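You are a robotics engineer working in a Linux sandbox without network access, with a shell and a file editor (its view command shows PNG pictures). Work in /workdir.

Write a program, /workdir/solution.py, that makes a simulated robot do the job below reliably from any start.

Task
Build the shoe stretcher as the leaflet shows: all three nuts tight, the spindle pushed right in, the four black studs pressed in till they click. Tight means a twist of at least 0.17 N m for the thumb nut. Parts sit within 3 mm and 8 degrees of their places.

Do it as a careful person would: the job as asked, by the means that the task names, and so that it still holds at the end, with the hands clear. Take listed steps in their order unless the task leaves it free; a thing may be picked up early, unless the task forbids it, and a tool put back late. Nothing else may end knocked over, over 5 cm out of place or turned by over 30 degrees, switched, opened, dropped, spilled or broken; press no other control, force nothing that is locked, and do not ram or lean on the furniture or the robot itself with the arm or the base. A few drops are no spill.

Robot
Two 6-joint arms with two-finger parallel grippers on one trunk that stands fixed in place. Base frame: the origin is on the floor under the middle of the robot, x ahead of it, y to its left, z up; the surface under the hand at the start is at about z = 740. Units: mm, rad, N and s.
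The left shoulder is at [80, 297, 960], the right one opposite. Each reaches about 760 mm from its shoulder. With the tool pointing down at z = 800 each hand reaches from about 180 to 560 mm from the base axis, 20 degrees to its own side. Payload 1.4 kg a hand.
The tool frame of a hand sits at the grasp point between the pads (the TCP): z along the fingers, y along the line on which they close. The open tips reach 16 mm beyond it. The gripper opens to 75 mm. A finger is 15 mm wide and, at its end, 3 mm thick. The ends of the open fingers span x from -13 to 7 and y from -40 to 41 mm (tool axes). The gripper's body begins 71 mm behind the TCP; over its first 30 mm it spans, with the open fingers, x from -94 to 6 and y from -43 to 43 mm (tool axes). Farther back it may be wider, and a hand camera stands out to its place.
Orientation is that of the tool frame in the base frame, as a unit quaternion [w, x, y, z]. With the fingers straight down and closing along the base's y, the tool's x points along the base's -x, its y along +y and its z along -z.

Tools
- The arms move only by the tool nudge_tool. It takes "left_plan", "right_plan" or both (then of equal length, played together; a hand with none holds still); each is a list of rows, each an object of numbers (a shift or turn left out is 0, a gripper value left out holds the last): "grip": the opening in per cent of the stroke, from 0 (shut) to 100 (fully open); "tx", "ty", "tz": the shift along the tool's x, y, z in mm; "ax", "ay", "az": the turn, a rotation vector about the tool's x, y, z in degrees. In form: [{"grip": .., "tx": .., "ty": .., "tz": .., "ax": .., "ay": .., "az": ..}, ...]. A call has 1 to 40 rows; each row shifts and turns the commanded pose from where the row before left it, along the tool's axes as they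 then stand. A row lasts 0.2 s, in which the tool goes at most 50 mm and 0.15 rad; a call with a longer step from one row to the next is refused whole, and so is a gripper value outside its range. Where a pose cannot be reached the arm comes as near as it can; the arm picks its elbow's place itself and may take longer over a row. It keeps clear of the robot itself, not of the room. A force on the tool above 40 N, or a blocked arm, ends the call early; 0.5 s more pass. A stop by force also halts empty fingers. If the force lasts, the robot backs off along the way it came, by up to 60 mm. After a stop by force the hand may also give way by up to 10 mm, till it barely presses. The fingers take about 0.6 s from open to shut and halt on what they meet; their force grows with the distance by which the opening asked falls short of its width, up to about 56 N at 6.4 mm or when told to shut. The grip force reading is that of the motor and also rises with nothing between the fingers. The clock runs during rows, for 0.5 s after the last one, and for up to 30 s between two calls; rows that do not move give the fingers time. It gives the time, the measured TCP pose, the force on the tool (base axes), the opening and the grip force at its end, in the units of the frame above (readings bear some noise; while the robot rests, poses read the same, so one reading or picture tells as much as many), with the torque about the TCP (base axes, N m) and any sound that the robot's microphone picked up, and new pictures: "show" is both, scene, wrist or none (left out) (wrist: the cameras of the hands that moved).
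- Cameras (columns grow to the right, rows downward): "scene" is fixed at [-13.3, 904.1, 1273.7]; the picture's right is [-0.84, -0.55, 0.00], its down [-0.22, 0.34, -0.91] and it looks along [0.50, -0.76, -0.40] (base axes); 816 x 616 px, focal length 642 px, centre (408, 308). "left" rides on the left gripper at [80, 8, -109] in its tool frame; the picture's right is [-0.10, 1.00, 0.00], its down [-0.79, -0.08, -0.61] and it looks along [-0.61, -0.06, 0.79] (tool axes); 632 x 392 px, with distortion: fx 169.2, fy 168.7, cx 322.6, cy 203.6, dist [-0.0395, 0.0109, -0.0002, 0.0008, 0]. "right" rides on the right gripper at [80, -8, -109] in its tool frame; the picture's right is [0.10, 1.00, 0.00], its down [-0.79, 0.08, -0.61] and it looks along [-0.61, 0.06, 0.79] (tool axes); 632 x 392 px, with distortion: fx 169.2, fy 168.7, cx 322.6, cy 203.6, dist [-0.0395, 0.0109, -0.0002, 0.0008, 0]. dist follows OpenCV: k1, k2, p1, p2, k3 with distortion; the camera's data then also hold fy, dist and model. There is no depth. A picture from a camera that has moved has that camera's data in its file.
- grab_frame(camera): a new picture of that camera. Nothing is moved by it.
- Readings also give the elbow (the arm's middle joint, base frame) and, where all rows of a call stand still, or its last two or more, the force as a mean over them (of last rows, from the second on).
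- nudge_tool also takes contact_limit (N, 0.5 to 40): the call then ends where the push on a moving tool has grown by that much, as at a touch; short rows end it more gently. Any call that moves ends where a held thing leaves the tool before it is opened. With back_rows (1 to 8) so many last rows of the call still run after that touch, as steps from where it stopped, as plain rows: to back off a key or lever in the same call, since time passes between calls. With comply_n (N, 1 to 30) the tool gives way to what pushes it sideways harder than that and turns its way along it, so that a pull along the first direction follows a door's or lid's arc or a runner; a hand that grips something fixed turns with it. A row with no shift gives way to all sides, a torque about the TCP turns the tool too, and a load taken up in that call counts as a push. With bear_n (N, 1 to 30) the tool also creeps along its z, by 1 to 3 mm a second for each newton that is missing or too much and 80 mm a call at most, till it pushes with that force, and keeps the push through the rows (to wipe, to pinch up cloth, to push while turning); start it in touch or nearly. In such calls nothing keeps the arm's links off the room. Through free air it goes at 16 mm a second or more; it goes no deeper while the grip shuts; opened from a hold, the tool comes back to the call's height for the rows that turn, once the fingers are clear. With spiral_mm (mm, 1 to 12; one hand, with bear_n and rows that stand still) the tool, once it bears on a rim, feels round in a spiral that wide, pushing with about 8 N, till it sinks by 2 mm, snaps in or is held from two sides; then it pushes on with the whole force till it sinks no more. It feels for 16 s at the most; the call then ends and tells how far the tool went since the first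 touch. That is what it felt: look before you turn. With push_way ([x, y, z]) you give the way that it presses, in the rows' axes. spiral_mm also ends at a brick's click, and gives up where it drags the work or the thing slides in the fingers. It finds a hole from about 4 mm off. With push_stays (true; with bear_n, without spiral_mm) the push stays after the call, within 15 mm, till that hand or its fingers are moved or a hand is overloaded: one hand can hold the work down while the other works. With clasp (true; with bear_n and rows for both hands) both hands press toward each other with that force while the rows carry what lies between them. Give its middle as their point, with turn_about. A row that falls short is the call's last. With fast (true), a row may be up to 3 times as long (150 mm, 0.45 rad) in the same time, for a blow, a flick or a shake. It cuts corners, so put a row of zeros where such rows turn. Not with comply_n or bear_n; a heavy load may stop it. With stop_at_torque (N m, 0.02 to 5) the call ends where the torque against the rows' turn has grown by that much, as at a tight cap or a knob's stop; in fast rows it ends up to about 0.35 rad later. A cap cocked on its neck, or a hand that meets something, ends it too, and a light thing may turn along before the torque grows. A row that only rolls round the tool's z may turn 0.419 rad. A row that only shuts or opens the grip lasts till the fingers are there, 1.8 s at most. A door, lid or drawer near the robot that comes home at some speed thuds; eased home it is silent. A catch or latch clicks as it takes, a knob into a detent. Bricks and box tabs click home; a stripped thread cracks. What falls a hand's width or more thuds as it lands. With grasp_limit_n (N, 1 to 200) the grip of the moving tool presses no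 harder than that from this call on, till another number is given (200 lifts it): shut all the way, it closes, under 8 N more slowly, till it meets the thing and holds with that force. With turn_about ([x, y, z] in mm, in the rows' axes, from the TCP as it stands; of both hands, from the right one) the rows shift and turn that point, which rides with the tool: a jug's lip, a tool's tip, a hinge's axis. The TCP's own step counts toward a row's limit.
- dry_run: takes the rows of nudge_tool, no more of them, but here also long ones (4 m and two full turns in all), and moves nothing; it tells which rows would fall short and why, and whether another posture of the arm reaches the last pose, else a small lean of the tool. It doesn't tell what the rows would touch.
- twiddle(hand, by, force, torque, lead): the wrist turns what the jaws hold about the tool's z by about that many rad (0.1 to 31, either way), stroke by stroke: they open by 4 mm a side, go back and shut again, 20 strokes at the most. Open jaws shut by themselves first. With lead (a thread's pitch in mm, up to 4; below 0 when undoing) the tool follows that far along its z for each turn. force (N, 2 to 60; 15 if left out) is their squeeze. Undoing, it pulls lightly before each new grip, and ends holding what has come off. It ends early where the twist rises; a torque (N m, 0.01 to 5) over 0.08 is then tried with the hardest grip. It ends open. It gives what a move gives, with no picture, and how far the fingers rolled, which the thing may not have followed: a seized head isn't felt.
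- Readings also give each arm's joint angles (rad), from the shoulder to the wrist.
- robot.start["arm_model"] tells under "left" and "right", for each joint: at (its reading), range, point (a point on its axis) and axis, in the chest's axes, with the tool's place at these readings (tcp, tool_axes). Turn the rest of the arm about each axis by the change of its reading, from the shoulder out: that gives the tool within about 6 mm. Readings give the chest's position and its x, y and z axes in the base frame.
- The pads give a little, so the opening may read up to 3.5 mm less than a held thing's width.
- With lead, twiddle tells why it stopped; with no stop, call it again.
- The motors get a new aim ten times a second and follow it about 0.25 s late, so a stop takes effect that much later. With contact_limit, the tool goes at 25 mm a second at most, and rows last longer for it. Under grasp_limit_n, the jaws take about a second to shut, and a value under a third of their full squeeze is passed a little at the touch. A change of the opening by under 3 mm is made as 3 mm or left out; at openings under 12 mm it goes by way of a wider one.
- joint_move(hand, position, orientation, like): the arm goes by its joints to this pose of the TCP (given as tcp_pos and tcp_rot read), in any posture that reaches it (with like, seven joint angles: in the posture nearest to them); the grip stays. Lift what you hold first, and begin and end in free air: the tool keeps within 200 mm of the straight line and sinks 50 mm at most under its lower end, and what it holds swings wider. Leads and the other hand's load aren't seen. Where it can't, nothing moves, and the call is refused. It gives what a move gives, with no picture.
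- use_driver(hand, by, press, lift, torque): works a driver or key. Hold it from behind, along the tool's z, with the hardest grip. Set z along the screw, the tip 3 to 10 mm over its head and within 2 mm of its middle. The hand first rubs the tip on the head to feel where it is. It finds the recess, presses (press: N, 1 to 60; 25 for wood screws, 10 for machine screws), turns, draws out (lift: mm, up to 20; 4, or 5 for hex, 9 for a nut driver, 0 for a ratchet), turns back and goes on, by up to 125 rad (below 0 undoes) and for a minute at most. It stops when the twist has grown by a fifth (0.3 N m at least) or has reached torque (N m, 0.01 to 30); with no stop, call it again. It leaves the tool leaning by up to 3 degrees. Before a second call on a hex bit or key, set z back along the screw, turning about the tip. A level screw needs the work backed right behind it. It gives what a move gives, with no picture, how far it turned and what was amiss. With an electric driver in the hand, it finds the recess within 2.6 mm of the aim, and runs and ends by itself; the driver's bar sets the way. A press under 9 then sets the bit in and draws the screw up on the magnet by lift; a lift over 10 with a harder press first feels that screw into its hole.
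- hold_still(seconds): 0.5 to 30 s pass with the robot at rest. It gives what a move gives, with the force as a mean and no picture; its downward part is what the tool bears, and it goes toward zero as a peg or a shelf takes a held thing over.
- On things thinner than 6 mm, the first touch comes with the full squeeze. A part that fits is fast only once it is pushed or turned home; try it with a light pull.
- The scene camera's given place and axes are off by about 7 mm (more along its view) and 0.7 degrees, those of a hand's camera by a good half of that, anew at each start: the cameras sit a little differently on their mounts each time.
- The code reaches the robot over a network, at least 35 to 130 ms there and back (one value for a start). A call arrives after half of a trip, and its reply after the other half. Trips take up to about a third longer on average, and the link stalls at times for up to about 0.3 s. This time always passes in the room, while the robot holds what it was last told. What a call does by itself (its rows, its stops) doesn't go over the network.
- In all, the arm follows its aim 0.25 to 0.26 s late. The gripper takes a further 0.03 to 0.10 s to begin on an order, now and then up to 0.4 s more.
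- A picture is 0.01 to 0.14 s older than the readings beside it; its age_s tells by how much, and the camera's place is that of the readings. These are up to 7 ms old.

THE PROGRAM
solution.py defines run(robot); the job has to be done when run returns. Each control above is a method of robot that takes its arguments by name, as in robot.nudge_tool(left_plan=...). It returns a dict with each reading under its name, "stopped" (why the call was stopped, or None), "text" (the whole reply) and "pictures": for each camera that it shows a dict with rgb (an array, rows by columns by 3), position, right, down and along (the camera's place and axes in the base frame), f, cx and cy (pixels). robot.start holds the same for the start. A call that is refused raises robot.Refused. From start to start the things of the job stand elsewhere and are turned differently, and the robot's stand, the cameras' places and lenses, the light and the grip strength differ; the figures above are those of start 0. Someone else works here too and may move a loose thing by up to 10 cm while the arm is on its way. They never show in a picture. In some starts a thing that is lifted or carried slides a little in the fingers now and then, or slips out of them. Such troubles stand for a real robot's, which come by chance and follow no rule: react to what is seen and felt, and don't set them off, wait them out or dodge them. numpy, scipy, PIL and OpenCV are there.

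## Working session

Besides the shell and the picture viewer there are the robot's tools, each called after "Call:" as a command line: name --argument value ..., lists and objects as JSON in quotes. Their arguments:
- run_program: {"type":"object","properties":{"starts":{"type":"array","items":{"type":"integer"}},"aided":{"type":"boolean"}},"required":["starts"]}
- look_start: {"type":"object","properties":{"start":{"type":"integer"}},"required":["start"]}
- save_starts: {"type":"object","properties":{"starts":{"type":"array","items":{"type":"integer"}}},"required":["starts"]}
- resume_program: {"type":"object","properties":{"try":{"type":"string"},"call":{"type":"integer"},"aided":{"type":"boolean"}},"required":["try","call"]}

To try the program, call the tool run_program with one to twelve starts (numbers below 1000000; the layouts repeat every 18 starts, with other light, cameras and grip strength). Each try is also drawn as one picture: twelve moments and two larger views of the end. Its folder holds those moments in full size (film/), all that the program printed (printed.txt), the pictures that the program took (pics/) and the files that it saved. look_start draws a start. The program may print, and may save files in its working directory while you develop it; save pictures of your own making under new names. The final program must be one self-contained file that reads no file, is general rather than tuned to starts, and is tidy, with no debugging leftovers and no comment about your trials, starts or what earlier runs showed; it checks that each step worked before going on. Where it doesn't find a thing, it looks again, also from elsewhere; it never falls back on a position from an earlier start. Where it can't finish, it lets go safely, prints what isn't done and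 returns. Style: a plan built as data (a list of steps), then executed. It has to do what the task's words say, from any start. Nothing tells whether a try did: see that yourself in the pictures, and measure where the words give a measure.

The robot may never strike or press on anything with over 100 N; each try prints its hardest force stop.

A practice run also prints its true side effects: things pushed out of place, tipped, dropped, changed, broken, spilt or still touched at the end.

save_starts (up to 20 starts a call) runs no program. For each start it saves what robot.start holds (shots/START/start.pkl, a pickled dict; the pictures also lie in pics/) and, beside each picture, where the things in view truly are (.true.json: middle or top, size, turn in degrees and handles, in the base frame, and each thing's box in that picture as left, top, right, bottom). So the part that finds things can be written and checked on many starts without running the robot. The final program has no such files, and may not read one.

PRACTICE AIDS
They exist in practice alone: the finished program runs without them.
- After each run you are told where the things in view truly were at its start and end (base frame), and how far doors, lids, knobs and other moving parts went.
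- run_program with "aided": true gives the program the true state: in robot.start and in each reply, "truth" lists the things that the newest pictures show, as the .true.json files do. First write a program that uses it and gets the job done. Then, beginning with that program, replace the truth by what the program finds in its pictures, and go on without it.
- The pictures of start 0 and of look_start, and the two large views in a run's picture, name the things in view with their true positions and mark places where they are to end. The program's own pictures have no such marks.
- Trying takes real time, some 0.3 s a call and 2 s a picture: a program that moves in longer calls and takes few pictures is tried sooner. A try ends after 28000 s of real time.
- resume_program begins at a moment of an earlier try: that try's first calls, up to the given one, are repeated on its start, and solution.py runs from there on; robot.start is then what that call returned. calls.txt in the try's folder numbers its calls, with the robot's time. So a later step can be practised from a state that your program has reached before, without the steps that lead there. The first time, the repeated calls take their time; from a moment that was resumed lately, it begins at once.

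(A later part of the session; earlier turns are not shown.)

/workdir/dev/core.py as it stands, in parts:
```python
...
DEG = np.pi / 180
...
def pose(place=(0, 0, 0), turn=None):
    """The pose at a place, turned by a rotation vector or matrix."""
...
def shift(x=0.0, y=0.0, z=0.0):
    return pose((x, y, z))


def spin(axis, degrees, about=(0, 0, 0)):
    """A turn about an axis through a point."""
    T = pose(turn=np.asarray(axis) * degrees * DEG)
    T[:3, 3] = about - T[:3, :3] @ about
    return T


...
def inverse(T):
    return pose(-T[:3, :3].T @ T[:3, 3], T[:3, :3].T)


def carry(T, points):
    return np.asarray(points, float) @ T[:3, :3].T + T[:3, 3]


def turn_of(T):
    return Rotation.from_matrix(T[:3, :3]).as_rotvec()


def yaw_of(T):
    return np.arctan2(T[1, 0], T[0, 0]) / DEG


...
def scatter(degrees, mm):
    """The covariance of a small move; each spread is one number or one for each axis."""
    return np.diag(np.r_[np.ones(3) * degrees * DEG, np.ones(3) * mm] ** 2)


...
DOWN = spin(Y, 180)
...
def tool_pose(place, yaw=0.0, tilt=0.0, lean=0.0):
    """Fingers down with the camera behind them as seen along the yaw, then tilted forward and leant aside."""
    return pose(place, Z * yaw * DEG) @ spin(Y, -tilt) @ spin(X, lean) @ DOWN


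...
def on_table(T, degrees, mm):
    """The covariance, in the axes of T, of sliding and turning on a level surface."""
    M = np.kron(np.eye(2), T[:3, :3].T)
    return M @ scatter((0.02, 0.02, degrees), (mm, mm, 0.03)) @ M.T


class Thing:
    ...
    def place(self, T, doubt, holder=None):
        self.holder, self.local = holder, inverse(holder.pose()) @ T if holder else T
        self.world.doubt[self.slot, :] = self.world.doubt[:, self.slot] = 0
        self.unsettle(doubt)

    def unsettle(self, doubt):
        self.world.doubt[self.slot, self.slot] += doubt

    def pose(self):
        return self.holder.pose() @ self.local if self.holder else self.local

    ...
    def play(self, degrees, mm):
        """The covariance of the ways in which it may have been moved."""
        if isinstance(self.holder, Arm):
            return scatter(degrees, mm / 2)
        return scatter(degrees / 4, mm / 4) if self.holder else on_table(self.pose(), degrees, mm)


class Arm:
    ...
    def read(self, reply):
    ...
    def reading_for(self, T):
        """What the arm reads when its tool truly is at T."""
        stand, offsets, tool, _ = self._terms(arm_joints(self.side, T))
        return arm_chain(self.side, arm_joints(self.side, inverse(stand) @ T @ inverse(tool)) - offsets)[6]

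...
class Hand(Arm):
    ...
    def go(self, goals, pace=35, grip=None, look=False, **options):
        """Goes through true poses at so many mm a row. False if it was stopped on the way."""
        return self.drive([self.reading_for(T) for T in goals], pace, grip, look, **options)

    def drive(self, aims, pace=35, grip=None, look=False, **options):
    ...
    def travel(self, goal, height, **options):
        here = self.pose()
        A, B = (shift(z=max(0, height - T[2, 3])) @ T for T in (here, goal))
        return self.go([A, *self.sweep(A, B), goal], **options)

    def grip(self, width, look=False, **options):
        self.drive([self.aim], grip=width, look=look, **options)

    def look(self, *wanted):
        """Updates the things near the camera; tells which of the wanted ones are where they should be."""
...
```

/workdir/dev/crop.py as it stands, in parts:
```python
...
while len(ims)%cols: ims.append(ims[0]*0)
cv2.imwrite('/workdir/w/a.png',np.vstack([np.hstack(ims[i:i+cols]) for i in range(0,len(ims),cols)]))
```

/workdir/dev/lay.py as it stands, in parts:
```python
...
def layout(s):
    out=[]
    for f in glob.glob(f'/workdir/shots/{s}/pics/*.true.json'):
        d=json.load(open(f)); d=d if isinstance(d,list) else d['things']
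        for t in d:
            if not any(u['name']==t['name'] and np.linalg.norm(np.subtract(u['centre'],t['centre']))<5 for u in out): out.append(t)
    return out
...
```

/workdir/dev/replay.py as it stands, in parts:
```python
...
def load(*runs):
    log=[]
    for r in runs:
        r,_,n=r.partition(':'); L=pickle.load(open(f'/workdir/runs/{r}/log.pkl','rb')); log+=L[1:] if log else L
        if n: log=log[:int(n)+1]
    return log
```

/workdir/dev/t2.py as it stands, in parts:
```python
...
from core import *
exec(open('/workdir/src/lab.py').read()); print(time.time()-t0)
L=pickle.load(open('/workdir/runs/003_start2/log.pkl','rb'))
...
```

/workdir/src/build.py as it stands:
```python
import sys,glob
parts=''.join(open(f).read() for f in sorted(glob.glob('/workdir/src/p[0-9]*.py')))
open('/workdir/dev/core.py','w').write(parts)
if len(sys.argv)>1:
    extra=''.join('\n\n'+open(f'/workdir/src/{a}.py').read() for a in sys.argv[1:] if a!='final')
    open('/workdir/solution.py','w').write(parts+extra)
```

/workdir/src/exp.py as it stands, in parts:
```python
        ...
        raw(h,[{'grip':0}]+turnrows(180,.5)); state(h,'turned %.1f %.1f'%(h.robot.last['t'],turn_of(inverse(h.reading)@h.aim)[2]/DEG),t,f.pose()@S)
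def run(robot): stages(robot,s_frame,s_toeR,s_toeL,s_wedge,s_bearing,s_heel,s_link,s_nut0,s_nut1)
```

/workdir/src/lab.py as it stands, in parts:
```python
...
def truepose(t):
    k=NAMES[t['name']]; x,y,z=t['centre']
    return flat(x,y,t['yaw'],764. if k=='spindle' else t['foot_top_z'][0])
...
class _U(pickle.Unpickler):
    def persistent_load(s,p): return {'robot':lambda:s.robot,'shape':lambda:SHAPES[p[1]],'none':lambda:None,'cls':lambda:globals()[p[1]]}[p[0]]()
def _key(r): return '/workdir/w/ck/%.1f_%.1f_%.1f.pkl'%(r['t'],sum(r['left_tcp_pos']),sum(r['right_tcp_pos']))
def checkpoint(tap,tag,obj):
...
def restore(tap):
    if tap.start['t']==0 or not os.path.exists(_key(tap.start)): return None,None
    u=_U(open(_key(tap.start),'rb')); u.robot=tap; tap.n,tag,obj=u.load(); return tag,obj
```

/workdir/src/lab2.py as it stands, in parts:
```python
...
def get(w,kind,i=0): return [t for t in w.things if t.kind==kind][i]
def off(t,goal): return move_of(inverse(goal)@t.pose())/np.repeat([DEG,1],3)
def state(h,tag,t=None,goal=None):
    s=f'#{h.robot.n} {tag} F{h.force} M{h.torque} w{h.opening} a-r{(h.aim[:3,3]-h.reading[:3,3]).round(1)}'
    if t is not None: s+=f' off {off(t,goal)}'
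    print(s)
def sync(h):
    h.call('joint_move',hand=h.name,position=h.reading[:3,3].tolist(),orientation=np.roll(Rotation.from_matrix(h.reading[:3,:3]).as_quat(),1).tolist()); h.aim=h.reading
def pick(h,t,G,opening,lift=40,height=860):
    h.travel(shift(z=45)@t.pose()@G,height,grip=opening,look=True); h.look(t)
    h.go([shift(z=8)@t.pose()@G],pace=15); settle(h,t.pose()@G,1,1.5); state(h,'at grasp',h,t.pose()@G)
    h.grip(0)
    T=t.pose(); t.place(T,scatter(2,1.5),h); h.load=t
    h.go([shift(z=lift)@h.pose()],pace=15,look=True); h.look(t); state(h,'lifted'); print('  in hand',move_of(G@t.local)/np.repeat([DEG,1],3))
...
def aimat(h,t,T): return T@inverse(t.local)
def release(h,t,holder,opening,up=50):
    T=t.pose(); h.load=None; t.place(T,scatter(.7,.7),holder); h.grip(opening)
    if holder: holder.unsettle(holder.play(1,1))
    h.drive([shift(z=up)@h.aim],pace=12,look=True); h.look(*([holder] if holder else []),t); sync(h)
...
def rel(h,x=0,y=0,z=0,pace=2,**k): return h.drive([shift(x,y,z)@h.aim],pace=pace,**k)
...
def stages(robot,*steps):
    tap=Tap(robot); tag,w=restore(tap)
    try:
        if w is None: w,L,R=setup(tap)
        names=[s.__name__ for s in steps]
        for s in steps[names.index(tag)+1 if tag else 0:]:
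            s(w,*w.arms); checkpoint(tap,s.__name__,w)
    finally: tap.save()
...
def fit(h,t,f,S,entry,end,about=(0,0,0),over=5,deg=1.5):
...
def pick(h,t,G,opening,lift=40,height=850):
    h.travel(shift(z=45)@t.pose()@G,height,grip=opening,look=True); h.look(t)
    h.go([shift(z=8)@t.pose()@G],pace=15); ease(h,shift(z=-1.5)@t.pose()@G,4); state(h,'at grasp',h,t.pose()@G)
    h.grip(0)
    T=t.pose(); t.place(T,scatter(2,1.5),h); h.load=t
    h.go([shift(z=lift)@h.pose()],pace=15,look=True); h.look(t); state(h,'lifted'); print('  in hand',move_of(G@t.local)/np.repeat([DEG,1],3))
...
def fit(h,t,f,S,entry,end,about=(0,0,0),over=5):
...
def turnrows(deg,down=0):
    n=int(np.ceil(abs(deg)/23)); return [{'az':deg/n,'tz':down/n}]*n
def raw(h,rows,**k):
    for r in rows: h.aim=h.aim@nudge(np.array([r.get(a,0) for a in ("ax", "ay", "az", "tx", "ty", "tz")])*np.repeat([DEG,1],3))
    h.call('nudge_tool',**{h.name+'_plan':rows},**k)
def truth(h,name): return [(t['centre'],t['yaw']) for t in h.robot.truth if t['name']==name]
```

```bash
cd /workdir; python - <<'EOF'
s=open('/workdir/src/exp.py').read()
s=s[:s.index('def run(')]+'''
def s_nut2(w,L,R):
    f,t=get(w,'frame'),get(w,'nut'); S=shift(27,-24,39); h=R
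    def back():
        raw(h,[{'grip':42}]+turnrows(-turn_of(inverse(h.reading_for(tool_pose(h.pose()[:3,3],135)))@h.aim)[2]/DEG),show='wrist'); t.unsettle(scatter(.3,.5)); f.unsettle(f.play(4,2)); h.look(f,t)
        want=carry(f.pose()@S,(0,0,21)); print('   centre',want-h.pose()[:3,3],truth(h,'thumb nut')[0],truth(h,'stretcher frame')); sync(h)
        h.drive([h.reading_for(tool_pose(want,135))],pace=5)
    def st(tag): state(h,tag+' t%.1f rolllag %.1f yaw %.0f'%(h.robot.last['t'],turn_of(inverse(h.reading)@h.aim)[2]/DEG,yaw_of(h.pose()@DOWN)))
    back(); raw(h,[{'grip':0}]+turnrows(170),grasp_limit_n=200); st('full')
    back(); raw(h,[{'grip':0}])
    for k in range(9):
        raw(h,[{'az':10.}]*2+[{'az':0.}]*2); st('step')
        if h.torque[2]>.2: break
    back(); raw(h,[{'grip':0}]); raw(h,[{'tz':5.}]*5); st('pressed')
    for k in range(9):
        raw(h,[{'az':5.}]*2+[{'az':0.}]*2); st('step')
        if h.torque[2]>.3: break
    raw(h,[{'tz':-5.}]*5); back(); h.go([shift(z=60)@h.pose()])
def s_stud(w,L,R):
    f,t=get(w,'frame'),get(w,'stud',3); h=R; t.local=pose(t.local[:3,3]); pick(R,t,tool_pose((0,0,8+16),0),32)
    S=shift(72,-25.1,38.9-6)@spin(Z,180); print(fit(R,t,f,S,6,3,over=4))
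    for k in range(8):
        rel(h,z=-6,pace=3); state(h,'press',t,f.pose()@S)
        if 'click' in h.text: break
    rel(h,z=6*k,pace=6); release(h,t,f,24); print(off(t,f.pose()@S),truth(h,'pressure stud'))
def s_spindle(w,L,R):
    f,t=get(w,'frame'),get(w,'spindle'); h=L
    R.travel(tool_pose((330,-330,900),30),900)
    pick(L,t,tool_pose((-15,0,6),0),36); S=shift(-52,0,18.3)
    at=lambda x:aimat(h,t,f.pose()@shift(x)@S)
    h.travel(shift(z=50)@at(-190),850,look=True); h.look(f,t); h.go([at(-190)],pace=8,look=True); h.look(f,t); state(h,'before',t,f.pose()@S)
    for x in (-182,-170,-150,-120,-90,-70):
        h.go([at(x)],pace=5,look=True); f.unsettle(f.play(1,2)); h.look(f,t); state(h,'in %d'%x,t,f.pose()@S); print('    ',truth(h,'spindle'),truth(h,'stretcher frame'))
def run(robot): stages(robot,s_frame,s_toeR,s_toeL,s_wedge,s_bearing,s_heel,s_link,s_nut0,s_nut1,s_nut2,s_stud,s_spindle)
'''
open('/workdir/src/exp.py','w').write(s)
EOF
cd src; python build.py lab lab2 exp
```

```text
(no output)
```

Call:
resume_program --try "014_start2" --call 202 --aided true

```text
start 2: the program crashed; ended at 357 s after 0 calls; force stops 0; side effects: st nut is still touched; picture: runs/015_start2/film.png
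truly, at the start (base frame, mm): stretcher frame middle [317.0, -83.0, 766.0], turned -145.0 degrees; left toe block middle [466.0, -279.0, 758.0], turned -94.0 degrees; right toe block middle [398.0, -293.0, 758.0], turned -94.0 degrees; brass bearing middle [231.0, 43.0, 755.0], turned -143.0 degrees; wedge middle [252.0, 250.0, 760.0], turned 16.0 degrees; heel block middle [307.0, 354.0, 757.0], turned -64.0 degrees; link plate middle [412.0, 89.0, 760.0], turned 7.0 degrees; spindle middle [463.0, 175.0, 764.0], turned -83.0 degrees; pressure stud middle [199.0, -232.0, 758.0], turned -66.0 degrees; pressure stud middle [214.0, -265.0, 758.0], turned -66.0 degrees; pressure stud middle [228.0, -298.0, 758.0], turned -66.0 degrees; pressure stud middle [243.0, -330.0, 758.0], turned -66.0 degrees; thumb nut middle [329.0, -205.0, 747.0], turned -92.0 degrees; thumb nut middle [337.0, -253.0, 747.0], turned -27.0 degrees; thumb nut middle [332.0, -363.0, 747.0], turned -6.0 degrees; plug block middle [221.0, -281.0, 747.0], turned -66.0 degrees
truly, at the end (base frame, mm): stretcher frame middle [318.0, -6.0, 766.0], turned -90.0 degrees; left toe block middle [340.0, -86.0, 762.0], turned -90.0 degrees; right toe block middle [296.0, -86.0, 762.0], turned -90.0 degrees; brass bearing middle [318.0, -33.0, 759.0], turned 90.0 degrees; wedge middle [319.0, -77.0, 764.0], turned -90.0 degrees; heel block middle [318.0, 85.0, 761.0], turned -90.0 degrees; link plate middle [318.0, -33.0, 777.0], turned 90.0 degrees; spindle middle [463.0, 175.0, 764.0], turned -83.0 degrees; pressure stud middle [199.0, -232.0, 758.0], turned -66.0 degrees; pressure stud middle [214.0, -265.0, 758.0], turned -66.0 degrees; pressure stud middle [228.0, -298.0, 758.0], turned -66.0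 degrees; pressure stud middle [243.0, -330.0, 758.0], turned -66.0 degrees; thumb nut middle [294.0, -33.0, 787.0], turned 10.0 degrees; thumb nut middle [337.0, -253.0, 747.0], turned -27.0 degrees; thumb nut middle [332.0, -363.0, 747.0], turned -6.0 degrees; spindle board middle [420.0, 161.0, 753.0], turned -83.0 degrees
Traceback (most recent call last):
  File "solution.py", line 1042, in run
    def run(robot): stages(robot,s_frame,s_toeR,s_toeL,s_wedge,s_bearing,s_heel,s_link,s_nut0,s_nut1,s_nut2,s_stud,s_spindle)
                    ~~~~~~^^^^^^^^^^^^^^^^^^^^^^^^^^^^^^^^^^^^^^^^^^^^^^^^^^^^^^^^^^^^^^^^^^^^^^^^^^^^^^^^^^^^^^^^^^^^^^^^^^^
  File "solution.py", line 900, in stages
    if w is None: w,L,R=setup(tap)
                        ~~~~~^^^^^
  File "solution.py", line 840, in setup
    w=World(); L,R=Hand(w,'left',robot),Hand(w,'right',robot); w.arms=[L,R]; L.picture=R.picture=None; seed(w,robot.truth); return w,L,R
                   ~~~~^^^^^^^^^^^^^^^^
  File "solution.py", line 720, in __init__
    self.find_mount(robot.start["pictures"][name])
                    ~~~~~~~~~~~~~~~~~~~~~~~^^^^^^
KeyError: 'left'
```

```bash
cd /workdir; grep -v "look#\|lifted\|in hand\|at grasp" runs/015_start2/printed.txt | cut -c1-200 | head -48
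```

```text
Traceback (most recent call last):
  File "solution.py", line 1042, in run
    def run(robot): stages(robot,s_frame,s_toeR,s_toeL,s_wedge,s_bearing,s_heel,s_link,s_nut0,s_nut1,s_nut2,s_stud,s_spindle)
                    ~~~~~~^^^^^^^^^^^^^^^^^^^^^^^^^^^^^^^^^^^^^^^^^^^^^^^^^^^^^^^^^^^^^^^^^^^^^^^^^^^^^^^^^^^^^^^^^^^^^^^^^^^
  File "solution.py", line 900, in stages
    if w is None: w,L,R=setup(tap)
                        ~~~~~^^^^^
  File "solution.py", line 840, in setup
    w=World(); L,R=Hand(w,'left',robot),Hand(w,'right',robot); w.arms=[L,R]; L.picture=R.picture=None; seed(w,robot.truth); return w,L,R
                   ~~~~^^^^^^^^^^^^^^^^
  File "solution.py", line 720, in __init__
    self.find_mount(robot.start["pictures"][name])
                    ~~~~~~~~~~~~~~~~~~~~~~~^^^^^^
KeyError: 'left'
```

```bash
cd /workdir; ls -t w/ck | head -4; python - <<'EOF'
import pickle
L=pickle.load(open('runs/015_start2/log.pkl','rb')); r=L[0][2]; print(r['t'],r['left_tcp_pos'],r['right_tcp_pos'],r['right_tcp_rot'])
L=pickle.load(open('runs/014_start2/log.pkl','rb')); r=L[-1][2]; print(r['t'],r['left_tcp_pos'],r['right_tcp_pos'],r['right_tcp_rot'])
s=open('src/lab.py').read()
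s=s.replace("""    if tap.start['t']==0 or not os.path.exists(_key(tap.start)): return None,None
    u=_U(open(_key(tap.start),'rb')); u.robot=tap; tap.n,tag,obj=u.load(); return tag,obj""","""    if tap.start['t']==0: return None,None
    num=lambda n:np.array(os.path.basename(n)[:-4].split('_'),float)
    n=min(os.listdir('/workdir/w/ck'),key=lambda n:np.abs(num(n)-num(_key(tap.start))).sum())
    u=_U(open('/workdir/w/ck/'+n,'rb')); u.robot=tap; tap.n,tag,obj=u.load(); print('restored',n,tag,_key(tap.start)); return tag,obj""")
open('src/lab.py','w').write(s)
EOF
cd src; python build.py lab lab2 exp
```

```text
357.2_1676.6_1063.8.pkl
293.2_1676.8_1070.6.pkl
269.5_1129.9_651.8.pkl
248.7_1220.7_651.8.pkl
357.2 [153.1, 559.7, 963.4] [295.1, -30.2, 799.2] [0.006, 0.371, 0.929, 0.008]
357.2 [153.4, 559.5, 963.7] [295.0, -30.4, 799.2] [0.006, 0.37, 0.929, 0.008]
```

Call:
resume_program --try "014_start2" --call 202 --aided true

```text
start 2: the program ran to its end; ended at 472 s after 70 calls; force stops 0; side effects: st spindle is still touched; st heel is still touched; picture: runs/016_start2/film.png
truly, at the start (base frame, mm): stretcher frame middle [317.0, -83.0, 766.0], turned -145.0 degrees; left toe block middle [466.0, -279.0, 758.0], turned -94.0 degrees; right toe block middle [398.0, -293.0, 758.0], turned -94.0 degrees; brass bearing middle [231.0, 43.0, 755.0], turned -143.0 degrees; wedge middle [252.0, 250.0, 760.0], turned 16.0 degrees; heel block middle [307.0, 354.0, 757.0], turned -64.0 degrees; link plate middle [412.0, 89.0, 760.0], turned 7.0 degrees; spindle middle [463.0, 175.0, 764.0], turned -83.0 degrees; pressure stud middle [199.0, -232.0, 758.0], turned -66.0 degrees; pressure stud middle [214.0, -265.0, 758.0], turned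 -66.0 degrees; pressure stud middle [228.0, -298.0, 758.0], turned -66.0 degrees; pressure stud middle [243.0, -330.0, 758.0], turned -66.0 degrees; thumb nut middle [329.0, -205.0, 747.0], turned -92.0 degrees; thumb nut middle [337.0, -253.0, 747.0], turned -27.0 degrees; thumb nut middle [332.0, -363.0, 747.0], turned -6.0 degrees; plug block middle [221.0, -281.0, 747.0], turned -66.0 degrees
truly, at the end (base frame, mm): stretcher frame middle [314.0, -6.0, 766.0], turned -88.0 degrees; left toe block middle [339.0, -85.0, 762.0], turned -88.0 degrees; right toe block middle [295.0, -87.0, 762.0], turned -88.0 degrees; wedge middle [317.0, -77.0, 764.0], turned -88.0 degrees; heel block middle [310.0, 85.0, 761.0], turned -88.0 degrees; link plate middle [315.0, -33.0, 777.0], turned 92.0 degrees; spindle middle [310.0, 120.0, 758.0], turned -88.0 degrees; pressure stud middle [199.0, -231.0, 758.0], turned -66.0 degrees; pressure stud middle [214.0, -264.0, 758.0], turned -66.0 degrees; pressure stud middle [228.0, -297.0, 758.0], turned -66.0 degrees; pressure stud middle [291.0, -79.0, 783.0], turned 26.0 degrees; thumb nut middle [291.0, -34.0, 786.0], turned -66.0 degrees; thumb nut middle [337.0, -253.0, 747.0], turned -27.0 degrees; thumb nut middle [332.0, -363.0, 747.0], turned -6.0 degrees; spindle board middle [419.0, 161.0, 753.0], turned -83.0 degrees; plug block middle [221.0, -281.0, 747.0], turned -66.0 degrees
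29  0.31  0.06 -0.26 -0.43 -2.59]
#253 press F[-4.  -1.7 24.7] M[0.16 0.05 0.04] w14.5 a-r[ -0.5  -1.4 -40.1] off [-0.29  0.47  0.06 -0.53 -0.52 -2.99]
#254 press F[-5.2 -1.3 30.5] M[0.2  0.06 0.01] w14.5 a-r[ -0.2  -1.6 -45.6] off [-0.68  0.73  0.07 -0.46 -0.4  -3.51]
   look#257 r ['frame', 'stud'] T:0.61 T:0.87
[-0.55  0.34  0.06  0.32 -0.23 -0.33] [([199.0, -231.0, 758.0], -66.0), ([291.0, -79.0, 783.0], 26.0)]
=== checkpoint s_stud call 258
   look#260 l ['spindle'] T:0.72
#262 at grasp F[-1.1 -0.1  0.4] M[-0.01  0.    0.03] w36.0 a-r[-1.5 -0.7 -2.5] off [-0.32 -0.3  -0.24  0.29  1.22 -1.  ]
   look#264 l ['spindle'] T:0.68
#264 lifted F[-3.6  2.  -0.7] M[-0.02 -0.06  0.  ] w7.0 a-r[ 3.4 -1.   6.1]
  in hand [ 0.01  0.75 -0.4   1.51 -0.07  1.1 ]
   look#265 l ['frame', 'spindle'] N:0.00 T:0.72
   look#266 l ['frame', 'spindle'] N:0.00 T:0.69
#266 before F[-0.2 -0.7  1.5] M[0.03 0.03 0.01] w7.0 a-r[0.4 0.6 0.2] off [  -0.08   -0.39    0.06 -189.47   -0.4    -0.  ]
   look#267 l ['frame', 'spindle'] N:0.00 T:0.70
#267 in -182 F[-0.4 -0.6 -0.3] M[ 0.    0.   -0.04] w7.0 a-r[ 1.4 -0.8  0.8] off [  -0.47   -0.28   -0.08 -182.86   -1.32   -0.7 ]
     [([305.0, 228.0, 757.0], -88.0)] [([314.0, -6.0, 766.0], -88.0)]
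   look#268 l ['frame', 'spindle'] N:0.00 T:0.71
#268 in -170 F[-0.9  0.1 -0.4] M[-0.01 -0.03 -0.04] w7.0 a-r[ 1.5 -1.2 -0.1] off [  -0.42   -0.14    0.09 -171.24   -1.4     0.25]
     [([305.0, 216.0, 758.0], -88.0)] [([314.0, -6.0, 766.0], -88.0)]
   look#269 l ['frame', 'spindle'] N:0.00 T:0.70
#269 in -150 F[-1.3  1.9  1.6] M[ 0.01  0.02 -0.04] w7.0 a-r[ 1.8 -0.4  0.6] off [  -0.62   -0.4     0.11 -150.39   -1.71   -0.4 ]
     [([305.0, 196.0, 757.0], -88.0)] [([314.0, -6.0, 766.0], -88.0)]
   look#270 l ['frame', 'spindle'] N:0.00 T:0.72
#270 in -120 F[-1.5  0.8 -0.2] M[-0.02 -0.03  0.01] w7.0 a-r[ 1.2 -0.1  0. ] off [  -0.42   -0.23    0.12 -120.19   -1.12    0.13]
     [([307.0, 166.0, 757.0], -88.0)] [([314.0, -6.0, 766.0], -88.0)]
   look#271 l ['frame', 'spindle'] N:0.00 T:0.72
#271 in -90 F[-1.2  3.7 -0.2] M[-0.03  0.03 -0.04] w7.0 a-r[ 0.3 -1.4 -0.2] off [ -0.54  -0.39   0.12 -91.43  -0.2    0.4 ]
     [([309.0, 137.0, 758.0], -88.0)] [([314.0, -6.0, 766.0], -88.0)]
   look#272 l ['frame', 'spindle'] N:0.00 T:0.70
#272 in -70 F[0.4 2.  1. ] M[-0.08  0.01 -0.02] w7.0 a-r[ 0.5 -4.1 -1. ] off [ -0.6    0.33   0.13 -74.04  -0.3    1.01]
     [([310.0, 120.0, 758.0], -88.0)] [([314.0, -6.0, 766.0], -88.0)]
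=== checkpoint s_spindle call 272
```

```bash
cd /workdir; grep -v "look#\|lifted\|in hand\|at grasp" runs/016_start2/printed.txt | cut -c1-200 | head -48
```

```text
restored 357.2_1676.6_1063.8.pkl s_nut1 /workdir/w/ck/357.2_1676.2_1064.1.pkl
   centre [-0.25  1.03  2.93] ([294.0, -33.0, 787.0], 10.0) [([318.0, -6.0, 766.0], -90.0)]
#206 full t364.1 rolllag 0.1 yaw -35 F[1.2 4.  0.1] M[-0.39  0.05  0.07] w21.8 a-r[-1.  -1.7  2.2]
   centre [-2.89  0.23  0.74] ([292.0, -34.0, 787.0], -158.0) [([316.0, -6.0, 766.0], -89.0)]
#211 step t371.2 rolllag 1.0 yaw 116 F[ 0.5 -0.3 -0.4] M[-0.23  0.1   0.06] w21.8 a-r[1.3 0.7 1.3]
#212 step t372.5 rolllag 0.9 yaw 96 F[-1.  -0.1  1. ] M[-0.12 -0.02  0.03] w21.8 a-r[1.  0.1 1.4]
#213 step t373.9 rolllag 0.7 yaw 76 F[-0.7 -0.3 -0.7] M[-0.09  0.06  0.  ] w21.8 a-r[ 0.9 -0.6  1.5]
#214 step t375.3 rolllag 0.6 yaw 56 F[ 2.7  3.1 -0.7] M[ 0.02 -0.01  0.08] w21.8 a-r[ 1.  -1.9  1.4]
#215 step t376.7 rolllag 0.6 yaw 36 F[-0.7 -0.3  0.6] M[-0.05  0.02  0.04] w21.8 a-r[ 0.2 -1.1  1.9]
#216 step t378.1 rolllag 0.5 yaw 16 F[0.8 1.2 0.6] M[-0.06 -0.16  0.03] w21.8 a-r[-1.1 -1.3  2.1]
#217 step t379.5 rolllag 0.3 yaw -5 F[-0.7  1.4  0.1] M[-0.24  0.06  0.02] w21.8 a-r[-1.4 -1.1  2.2]
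#218 step t380.9 rolllag 0.4 yaw -25 F[1.4 1.3 0. ] M[-0.24  0.1   0.02] w21.8 a-r[-1.9 -0.8  2.4]
#219 step t382.2 rolllag 0.4 yaw -45 F[1.5 1.  0.5] M[0.09 0.09 0.03] w21.8 a-r[-2.2 -0.6  2.5]
   centre [-1.15 -0.73  1.2 ] ([290.0, -34.0, 786.0], 23.0) [([314.0, -6.0, 766.0], -88.0)]
#224 pressed t389.4 rolllag -0.2 yaw 135 F[-1.  -1.1 13.8] M[0.04 0.24 0.04] w21.8 a-r[ -0.1   0.4 -22.1]
#225 step t390.8 rolllag 0.2 yaw 125 F[-2.2 -1.1 12.2] M[-0.09  0.31  0.  ] w21.8 a-r[  0.1   0.6 -22. ]
#226 step t392.2 rolllag 0.4 yaw 115 F[-2.2 -1.9 13.2] M[0.14 0.08 0.01] w21.8 a-r[ -0.1   0.2 -21.8]
#227 step t393.6 rolllag 0.6 yaw 106 F[-1.5  0.7 11.5] M[-0.21  0.26  0.04] w21.8 a-r[  0.1  -0.1 -21.7]
#228 step t394.9 rolllag 0.8 yaw 96 F[-1.  -0.3 10.6] M[-0.26  0.22  0.01] w21.8 a-r[  0.6  -0.2 -21.8]
#229 step t396.3 rolllag 0.7 yaw 86 F[-2.4  0.6 10.2] M[-0.09  0.19  0.03] w21.8 a-r[  0.2  -0.5 -21.7]
#230 step t397.7 rolllag 0.6 yaw 76 F[-1.1 -0.4 11.5] M[-0.17  0.16 -0.01] w21.8 a-r[ -0.1  -0.7 -21.5]
#231 step t399.1 rolllag 0.6 yaw 66 F[ 0.   0.7 10.1] M[-0.21  0.13  0.01] w21.8 a-r[ -0.2  -0.9 -21.3]
#232 step t400.5 rolllag 0.5 yaw 56 F[-1.1 -2.1 11.1] M[0.12 0.19 0.03] w21.8 a-r[ -0.5  -1.1 -21.2]
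#233 step t401.9 rolllag 0.7 yaw 46 F[ 0.   0.7 11.4] M[-0.21  0.16  0.06] w21.8 a-r[ -0.7  -1.7 -21.3]
   centre [-0.65 -0.8   1.03] ([291.0, -34.0, 786.0], -66.0) [([314.0, -6.0, 766.0], -88.0)]
=== checkpoint s_nut2 call 238
#245 hover F[0.  0.6 0.7] M[0.   0.01 0.02] w14.5 a-r[-0.1 -2.2 -3.2] off [-0.32 -0.51  0.42  2.35 -0.51 14.24]
#246 enter F[ 0.6 -0.3  0.8] M[ 0.03  0.03 -0.02] w14.5 a-r[-0.1 -1.5 -3.4] off [-0.15 -0.19  0.24 -0.03 -0.01  2.38]
True
#247 press F[0.2 0.4 4.6] M[ 0.02  0.07 -0.01] w14.5 a-r[-0.1 -2.  -7.3] off [-0.31 -0.18  0.32  0.42 -0.11  0.25]
#248 press F[-0.9 -0.5  7.6] M[0.01 0.04 0.  ] w14.5 a-r[ -0.4  -1.7 -12.9] off [-0.31 -0.18  0.24  0.1  -0.4  -0.16]
#249 press F[-1.9 -2.3 11.8] M[0.01 0.03 0.02] w14.5 a-r[ -0.5  -1.4 -18.4] off [-0.31 -0.18  0.07 -0.22 -0.5  -0.66]
   #250 nudge_tool heard: snap
#250 press F[-1.9 -0.7 15.2] M[ 0.01  0.07 -0.02] w14.5 a-r[ -0.7  -1.2 -22.9] off [-0.14  0.13  0.06 -0.58 -0.64 -2.17]
#251 press F[-3.3 -0.3 17.9] M[0.13 0.03 0.02] w14.5 a-r[ -0.6  -1.3 -28.8] off [-0.22  0.06  0.06 -0.45 -0.58 -2.28]
#252 press F[-3.2  0.  20.3] M[0.09 0.08 0.06] w14.5 a-r[ -0.4  -1.6 -34.5] off [-0.29  0.31  0.06 -0.26 -0.43 -2.59]
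#253 press F[-4.  -1.7 24.7] M[0.16 0.05 0.04] w14.5 a-r[ -0.5  -1.4 -40.1] off [-0.29  0.47  0.06 -0.53 -0.52 -2.99]
#254 press F[-5.2 -1.3 30.5] M[0.2  0.06 0.01] w14.5 a-r[ -0.2  -1.6 -45.6] off [-0.68  0.73  0.07 -0.46 -0.4  -3.51]
[-0.55  0.34  0.06  0.32 -0.23 -0.33] [([199.0, -231.0, 758.0], -66.0), ([291.0, -79.0, 783.0], 26.0)]
=== checkpoint s_stud call 258
#266 before F[-0.2 -0.7  1.5] M[0.03 0.03 0.01] w7.0 a-r[0.4 0.6 0.2] off [  -0.08   -0.39    0.06 -189.47   -0.4    -0.  ]
#267 in -182 F[-0.4 -0.6 -0.3] M[ 0.    0.   -0.04] w7.0 a-r[ 1.4 -0.8  0.8] off [  -0.47   -0.28   -0.08 -182.86   -1.32   -0.7 ]
     [([305.0, 228.0, 757.0], -88.0)] [([314.0, -6.0, 766.0], -88.0)]
#268 in -170 F[-0.9  0.1 -0.4] M[-0.01 -0.03 -0.04] w7.0 a-r[ 1.5 -1.2 -0.1] off [  -0.42   -0.14    0.09 -171.24   -1.4     0.25]
     [([305.0, 216.0, 758.0], -88.0)] [([314.0, -6.0, 766.0], -88.0)]
#269 in -150 F[-1.3  1.9  1.6] M[ 0.01  0.02 -0.04] w7.0 a-r[ 1.8 -0.4  0.6] off [  -0.62   -0.4     0.11 -150.39   -1.71   -0.4 ]
     [([305.0, 196.0, 757.0], -88.0)] [([314.0, -6.0, 766.0], -88.0)]
#270 in -120 F[-1.5  0.8 -0.2] M[-0.02 -0.03  0.01] w7.0 a-r[ 1.2 -0.1  0. ] off [  -0.42   -0.23    0.12 -120.19   -1.12    0.13]
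```

```bash
cd /workdir; python - <<'EOF'
s=open('/workdir/src/exp.py').read()
a=s.index("    back(); raw(h,[{'grip':0}]+turnrows(170)"); b=s.index('def s_stud')
s=s[:a]+'''    for k in range(2): back(); raw(h,[{'grip':0}]+turnrows(170),grasp_limit_n=200); st('full')
    back(); raw(h,[{'grip':0}]+turnrows(80))
    for j in range(3):
        for k in range(4 if j==0 else 7):
            raw(h,[{'az':12.}]*2+[{'az':0.}]*2,show='wrist'); st('step'); print('     ',truth(h,'thumb nut')[0],truth(h,'stretcher frame')); h.picture=None
            turned=abs(truth(h,'stretcher frame')[0][1]-yaw_of(f.pose()))>4
            if h.torque[2]>.2 or turned: break
        if turned or h.torque[2]>.2: break
        back(); raw(h,[{'grip':0}])
    f.place(truepose([t for t in h.robot.truth if t['name']=='stretcher frame'][0]),on_table(f.pose(),1,1))
    back(); raw(h,[{'grip':0}]); raw(h,[{'tz':6.}]*5); st('pressed')
    for k in range(8):
        raw(h,[{'az':2.}]*2+[{'az':0.}]*2,show='wrist'); st('step'); print('     ',truth(h,'thumb nut')[0],truth(h,'stretcher frame')); h.picture=None
        if h.torque[2]>.33: break
    raw(h,[{'tz':-6.}]*5)
    f.place(truepose([t for t in h.robot.truth if t['name']=='stretcher frame'][0]),on_table(f.pose(),1,1))
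    back(); h.go([shift(z=60)@h.pose()])
'''+s[b:]
a=s.index("    for x in (-182")
s=s[:a]+'''    h.go([at(-165)],pace=5); h.go([at(-85)],pace=12); state(h,'in',t,f.pose()@S)
    release(h,t,f,40); G=tool_pose((-104,0,5),0)
    h.go([shift(z=50)@t.pose()@G,t.pose()@G],pace=15); h.grip(0); t.place(t.pose(),scatter(.5,1),h)
    for x in (-60,-40,-25,-15,-10,-5,0,5,10):
        h.go([at(x)],pace=5,look=True); h.picture=None; state(h,'in %d'%x,t,f.pose()@S); print('    ',truth(h,'spindle'),truth(h,'stretcher frame'),truth(h,'brass bearing'))
def run(robot): stages(robot,s_frame,s_toeR,s_toeL,s_wedge,s_bearing,s_heel,s_link,s_nut0,s_nut1,s_nut2,s_spindle)
'''
open('/workdir/src/exp.py','w').write(s)
EOF
cd src; python build.py lab lab2 exp
```

```text
(no output)
```

Call:
resume_program --try "014_start2" --call 202 --aided true

```text
start 2: the program ran to its end; ended at 450 s after 57 calls; force stops 0; side effects: st spindle is still touched; picture: runs/017_start2/film.png
truly, at the start (base frame, mm): stretcher frame middle [317.0, -83.0, 766.0], turned -145.0 degrees; left toe block middle [466.0, -279.0, 758.0], turned -94.0 degrees; right toe block middle [398.0, -293.0, 758.0], turned -94.0 degrees; brass bearing middle [231.0, 43.0, 755.0], turned -143.0 degrees; wedge middle [252.0, 250.0, 760.0], turned 16.0 degrees; heel block middle [307.0, 354.0, 757.0], turned -64.0 degrees; link plate middle [412.0, 89.0, 760.0], turned 7.0 degrees; spindle middle [463.0, 175.0, 764.0], turned -83.0 degrees; pressure stud middle [199.0, -232.0, 758.0], turned -66.0 degrees; pressure stud middle [214.0, -265.0, 758.0], turned -66.0 degrees; pressure stud middle [228.0, -298.0, 758.0], turned -66.0 degrees; pressure stud middle [243.0, -330.0, 758.0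], turned -66.0 degrees; thumb nut middle [329.0, -205.0, 747.0], turned -92.0 degrees; thumb nut middle [337.0, -253.0, 747.0], turned -27.0 degrees; thumb nut middle [332.0, -363.0, 747.0], turned -6.0 degrees; plug block middle [221.0, -281.0, 747.0], turned -66.0 degrees
truly, at the end (base frame, mm): stretcher frame middle [316.0, -17.0, 766.0], turned -105.0 degrees; left toe block middle [316.0, -100.0, 762.0], turned -105.0 degrees; right toe block middle [275.0, -89.0, 762.0], turned -105.0 degrees; brass bearing middle [309.0, -43.0, 759.0], turned 75.0 degrees; wedge middle [298.0, -86.0, 764.0], turned -104.0 degrees; heel block middle [340.0, 71.0, 761.0], turned -104.0 degrees; link plate middle [309.0, -43.0, 777.0], turned 75.0 degrees; spindle middle [329.0, 29.0, 759.0], turned -105.0 degrees; pressure stud middle [199.0, -232.0, 758.0], turned -66.0 degrees; pressure stud middle [214.0, -265.0, 758.0], turned -66.0 degrees; pressure stud middle [228.0, -298.0, 758.0], turned -66.0 degrees; pressure stud middle [243.0, -330.0, 758.0], turned -66.0 degrees; thumb nut middle [286.0, -37.0, 786.0], turned -136.0 degrees; thumb nut middle [337.0, -253.0, 747.0], turned -27.0 degrees; thumb nut middle [332.0, -363.0, 747.0], turned -6.0 degrees; spindle board middle [421.0, 160.0, 753.0], turned -82.0 degrees
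 hand [-0.2   0.86 -0.15  0.35 -0.01  0.87]
   look#242 l ['frame', 'spindle'] N:0.00 T:0.70
   look#243 l ['frame', 'spindle'] N:0.00 T:0.62
#243 before F[-1.5  0.5  0.1] M[-0.01 -0.01 -0.02] w7.0 a-r[ 1.2 -0.1 -1.5] off [  -0.38   -0.17    0.08 -189.95   -1.17    1.53]
#245 in F[-1.9  1.7  1.6] M[ 0.14 -0.03 -0.02] w7.0 a-r[ 0.4 -5.6 -2. ] off [ -0.15   1.3    0.26 -90.38  -1.69   1.7 ]
   look#247 l ['frame', 'spindle'] T:0.75 T:0.67
#251 in -60 F[-2.   1.7  2. ] M[ 0.06 -0.02  0.  ] w24.6 a-r[-0.7 -4.7 -3.4] off [ -0.05   1.09   0.03 -64.79  -0.39   1.44]
     [([347.0, 98.0, 759.0], -105.0)] [([316.0, -17.0, 766.0], -105.0)] [([310.0, -43.0, 759.0], 75.0)]
#252 in -40 F[-0.3  0.3 -0.3] M[ 0.13 -0.02  0.02] w24.6 a-r[-0.1 -3.3 -3.7] off [  0.09   0.86  -0.14 -43.26  -0.93   2.18]
     [([341.0, 77.0, 760.0], -105.0)] [([316.0, -17.0, 766.0], -105.0)] [([310.0, -43.0, 759.0], 75.0)]
#253 in -25 F[0.1 1.7 1.7] M[ 0.04  0.02 -0.02] w24.6 a-r[-0.8 -4.2 -3.3] off [  0.1    0.87  -0.06 -29.35  -0.39   1.76]
     [([338.0, 63.0, 760.0], -105.0)] [([316.0, -17.0, 766.0], -105.0)] [([310.0, -43.0, 759.0], 75.0)]
#254 in -15 F[-1.5  1.8 -0.4] M[ 0.09 -0.07 -0.02] w24.6 a-r[ 0.1 -4.1 -3.5] off [  0.11   0.87  -0.07 -19.02  -1.25   1.96]
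     [([335.0, 54.0, 760.0], -105.0)] [([316.0, -17.0, 766.0], -105.0)] [([310.0, -43.0, 759.0], 75.0)]
#255 in -10 F[-0.1  1.2 -0.2] M[ 0.07 -0.04  0.03] w24.6 a-r[-0.5 -4.2 -3.4] off [  0.02   0.93  -0.06 -14.23  -0.69   1.78]
     [([334.0, 49.0, 760.0], -105.0)] [([316.0, -17.0, 766.0], -105.0)] [([310.0, -43.0, 759.0], 75.0)]
#256 in -5 F[-0.7  2.2  0.8] M[ 0.1  -0.05 -0.01] w24.6 a-r[ 0.3 -4.6 -3.2] off [ 0.03  0.93 -0.06 -9.49 -1.49  1.54]
     [([332.0, 44.0, 759.0], -105.0)] [([316.0, -17.0, 766.0], -105.0)] [([309.0, -43.0, 759.0], 75.0)]
#257 in 0 F[-0.9  1.4  0.9] M[ 0.04 -0.06  0.01] w24.6 a-r[-0.2 -5.  -3. ] off [ 0.12  0.87 -0.07 -4.94 -1.1   1.52]
     [([331.0, 40.0, 759.0], -105.0)] [([316.0, -17.0, 766.0], -105.0)] [([309.0, -43.0, 759.0], 75.0)]
#258 in 5 F[-0.1  1.7  0.4] M[ 0.09 -0.02 -0.04] w24.6 a-r[-0.4 -4.4 -2.8] off [ 0.06  0.78 -0.07  0.55 -0.78  1.41]
     [([330.0, 34.0, 759.0], -105.0)] [([316.0, -17.0, 766.0], -105.0)] [([309.0, -43.0, 759.0], 75.0)]
#259 in 10 F[-1.2  0.7  0.3] M[0.12 0.   0.01] w24.6 a-r[-0.2 -3.7 -2.8] off [ 0.16  0.71 -0.07  6.34 -0.78  1.57]
     [([329.0, 29.0, 759.0], -105.0)] [([316.0, -17.0, 766.0], -105.0)] [([309.0, -43.0, 759.0], 75.0)]
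=== checkpoint s_spindle call 259
```

```bash
cd /workdir; grep -v "look#\|lifted\|in hand\|at grasp" runs/017_start2/printed.txt | cut -c1-200 | head -44
```

```text
restored 357.2_1676.6_1063.8.pkl s_nut1 /workdir/w/ck/357.2_1676.2_1064.1.pkl
   centre [-0.64  1.09  3.21] ([294.0, -33.0, 787.0], 10.0) [([318.0, -6.0, 766.0], -90.0)]
#206 full t364.4 rolllag 0.6 yaw -34 F[1.  2.8 0. ] M[-0.17 -0.19  0.05] w21.8 a-r[-0.9 -0.2  2.4]
   centre [-2.63 -1.03  1.02] ([290.0, -34.0, 787.0], -159.0) [([314.0, -6.0, 766.0], -89.0)]
#210 full t371.7 rolllag 0.2 yaw -35 F[2.2 4.2 0.4] M[-0.17 -0.12  0.08] w21.8 a-r[ 0.5 -1.2  2.8]
   centre [-3.14 -1.78  1.14] ([287.0, -36.0, 786.0], 32.0) [([310.0, -7.0, 766.0], -87.0)]
#215 step t379.5 rolllag 0.9 yaw 32 F[ 1.   2.1 -0.6] M[ 0.04 -0.03  0.04] w21.5 a-r[-0.1 -1.3  2.7]
      ([287.0, -36.0, 786.0], -71.0) [([309.0, -8.0, 766.0], -87.0)]
#216 step t380.9 rolllag 0.7 yaw 8 F[-0.8  1.7  0.3] M[-0.1   0.04  0.06] w21.5 a-r[-0.1 -1.2  2.9]
      ([286.0, -36.0, 786.0], -95.0) [([310.0, -9.0, 766.0], -90.0)]
#217 step t382.3 rolllag 1.5 yaw -16 F[ 0.8  1.7 -0.7] M[-0.1   0.12  0.11] w21.5 a-r[-0.8 -0.4  2.9]
      ([286.0, -37.0, 786.0], -118.0) [([316.0, -17.0, 766.0], -104.0)]
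   centre [-1.94 -1.42  0.73] ([286.0, -37.0, 786.0], -118.0) [([316.0, -17.0, 766.0], -104.0)]
#222 pressed t389.2 rolllag -0.3 yaw 135 F[-3.2 -0.2 17.7] M[0.04 0.23 0.02] w21.5 a-r[ -0.8   1.3 -27. ]
#223 step t390.6 rolllag 1.1 yaw 132 F[-1.4 -2.3 16.1] M[-0.07  0.23  0.14] w21.5 a-r[ -0.3   1.3 -26.9]
      ([286.0, -37.0, 786.0], -120.0) [([316.0, -17.0, 766.0], -104.0)]
#224 step t392.0 rolllag 1.6 yaw 129 F[-2.6 -1.  15.2] M[-0.14  0.26  0.14] w21.5 a-r[ -0.1   1.4 -26.8]
      ([286.0, -37.0, 786.0], -123.0) [([316.0, -17.0, 766.0], -104.0)]
#225 step t393.4 rolllag 1.9 yaw 125 F[-3.5 -0.1 14.9] M[-0.24  0.24  0.2 ] w21.5 a-r[ -0.    1.3 -26.7]
      ([286.0, -37.0, 786.0], -126.0) [([316.0, -17.0, 766.0], -104.0)]
#226 step t394.7 rolllag 2.2 yaw 121 F[-3.   0.  15.3] M[-0.2   0.23  0.23] w21.5 a-r[  0.1   1.1 -26.5]
      ([286.0, -37.0, 786.0], -129.0) [([316.0, -17.0, 766.0], -105.0)]
#227 step t396.1 rolllag 2.6 yaw 118 F[-3.1 -1.2 14.6] M[-0.28  0.24  0.23] w21.8 a-r[  0.2   1.  -26.3]
      ([286.0, -37.0, 786.0], -131.0) [([316.0, -17.0, 766.0], -105.0)]
#228 step t397.5 rolllag 2.8 yaw 114 F[-1.2 -0.6 14.9] M[-0.27  0.31  0.29] w21.8 a-r[  0.1   0.8 -26.3]
      ([286.0, -37.0, 786.0], -134.0) [([316.0, -17.0, 766.0], -105.0)]
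#229 step t398.9 rolllag 2.8 yaw 110 F[-2.7 -0.9 13.9] M[-0.31  0.32  0.29] w21.8 a-r[  0.2   0.7 -26.1]
      ([286.0, -37.0, 786.0], -135.0) [([316.0, -17.0, 766.0], -105.0)]
#230 step t400.3 rolllag 3.2 yaw 106 F[-1.4  0.1 14.2] M[-0.27  0.27  0.27] w21.8 a-r[  0.2   0.6 -25.8]
      ([286.0, -37.0, 786.0], -136.0) [([316.0, -17.0, 766.0], -105.0)]
   centre [-0.09  1.12  0.83] ([286.0, -37.0, 786.0], -137.0) [([316.0, -17.0, 766.0], -105.0)]
=== checkpoint s_nut2 call 235
#243 before F[-1.5  0.5  0.1] M[-0.01 -0.01 -0.02] w7.0 a-r[ 1.2 -0.1 -1.5] off [  -0.38   -0.17    0.08 -189.95   -1.17    1.53]
#245 in F[-1.9  1.7  1.6] M[ 0.14 -0.03 -0.02] w7.0 a-r[ 0.4 -5.6 -2. ] off [ -0.15   1.3    0.26 -90.38  -1.69   1.7 ]
#251 in -60 F[-2.   1.7  2. ] M[ 0.06 -0.02  0.  ] w24.6 a-r[-0.7 -4.7 -3.4] off [ -0.05   1.09   0.03 -64.79  -0.39   1.44]
     [([347.0, 98.0, 759.0], -105.0)] [([316.0, -17.0, 766.0], -105.0)] [([310.0, -43.0, 759.0], 75.0)]
#252 in -40 F[-0.3  0.3 -0.3] M[ 0.13 -0.02  0.02] w24.6 a-r[-0.1 -3.3 -3.7] off [  0.09   0.86  -0.14 -43.26  -0.93   2.18]
     [([341.0, 77.0, 760.0], -105.0)] [([316.0, -17.0, 766.0], -105.0)] [([310.0, -43.0, 759.0], 75.0)]
#253 in -25 F[0.1 1.7 1.7] M[ 0.04  0.02 -0.02] w24.6 a-r[-0.8 -4.2 -3.3] off [  0.1    0.87  -0.06 -29.35  -0.39   1.76]
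     [([338.0, 63.0, 760.0], -105.0)] [([316.0, -17.0, 766.0], -105.0)] [([310.0, -43.0, 759.0], 75.0)]
#254 in -15 F[-1.5  1.8 -0.4] M[ 0.09 -0.07 -0.02] w24.6 a-r[ 0.1 -4.1 -3.5] off [  0.11   0.87  -0.07 -19.02  -1.25   1.96]
     [([335.0, 54.0, 760.0], -105.0)] [([316.0, -17.0, 766.0], -105.0)] [([310.0, -43.0, 759.0], 75.0)]
#255 in -10 F[-0.1  1.2 -0.2] M[ 0.07 -0.04  0.03] w24.6 a-r[-0.5 -4.2 -3.4] off [  0.02   0.93  -0.06 -14.23  -0.69   1.78]
     [([334.0, 49.0, 760.0], -105.0)] [([316.0, -17.0, 766.0], -105.0)] [([310.0, -43.0, 759.0], 75.0)]
```

```bash
cd /workdir
cat > dev/plot.py <<'EOF'
from lay import *
import cv2
ims=[]; names=set()
for s in range(18):
    im=np.full((330,500,3),255,np.uint8); P=lambda x,y:(int(250-y/3.2),int(330-(x-20)/3.2))
    for b in (300,-300):
        for r in (485,545): cv2.circle(im,P(60,b),int(r/3.2),(200,200,200),1)
    for t in layout(s):
        names.add(t['name']); x,y,z=t['centre']; a=np.radians(t['yaw']); sx,sy=t['size'][0]/2,t['size'][1]/2
        if t['tilt']>45: sx=sy=max(sx,sy)
        c=[P(x+u*sx*np.cos(a)-v*sy*np.sin(a),y+u*sx*np.sin(a)+v*sy*np.cos(a)) for u,v in ((1,1),(1,-1),(-1,-1),(-1,1))]
        k=KIND.get(t['name']); col={'frame':(255,0,0),'spindle':(0,0,255),'board':(0,120,180),'block':(0,120,180),'nut':(0,200,220),None:(150,150,150)}.get(k,(0,0,0))
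        cv2.polylines(im,[np.array(c)],True,col,1)
    cv2.line(im,P(165,700),P(165,-700),(0,200,0)); cv2.putText(im,str(s),(4,18),0,.6,(0,0,255),2); cv2.drawMarker(im,P(350,0),(255,0,255),0,8); ims.append(im)
while len(ims)%4: ims.append(ims[0]*0)
cv2.imwrite('/workdir/w/a.png',np.vstack([np.hstack(ims[i:i+4]) for i in range(0,20,4)])); print(names)
EOF
cd dev; python plot.py
```

```text
{'link plate', 'pressure stud', 'black plug', 'heel block', 'brass bearing', 'plug block', 'stretcher frame', 'wedge', 'right toe block', 'spindle', 'left toe block', 'thumb nut'}
```

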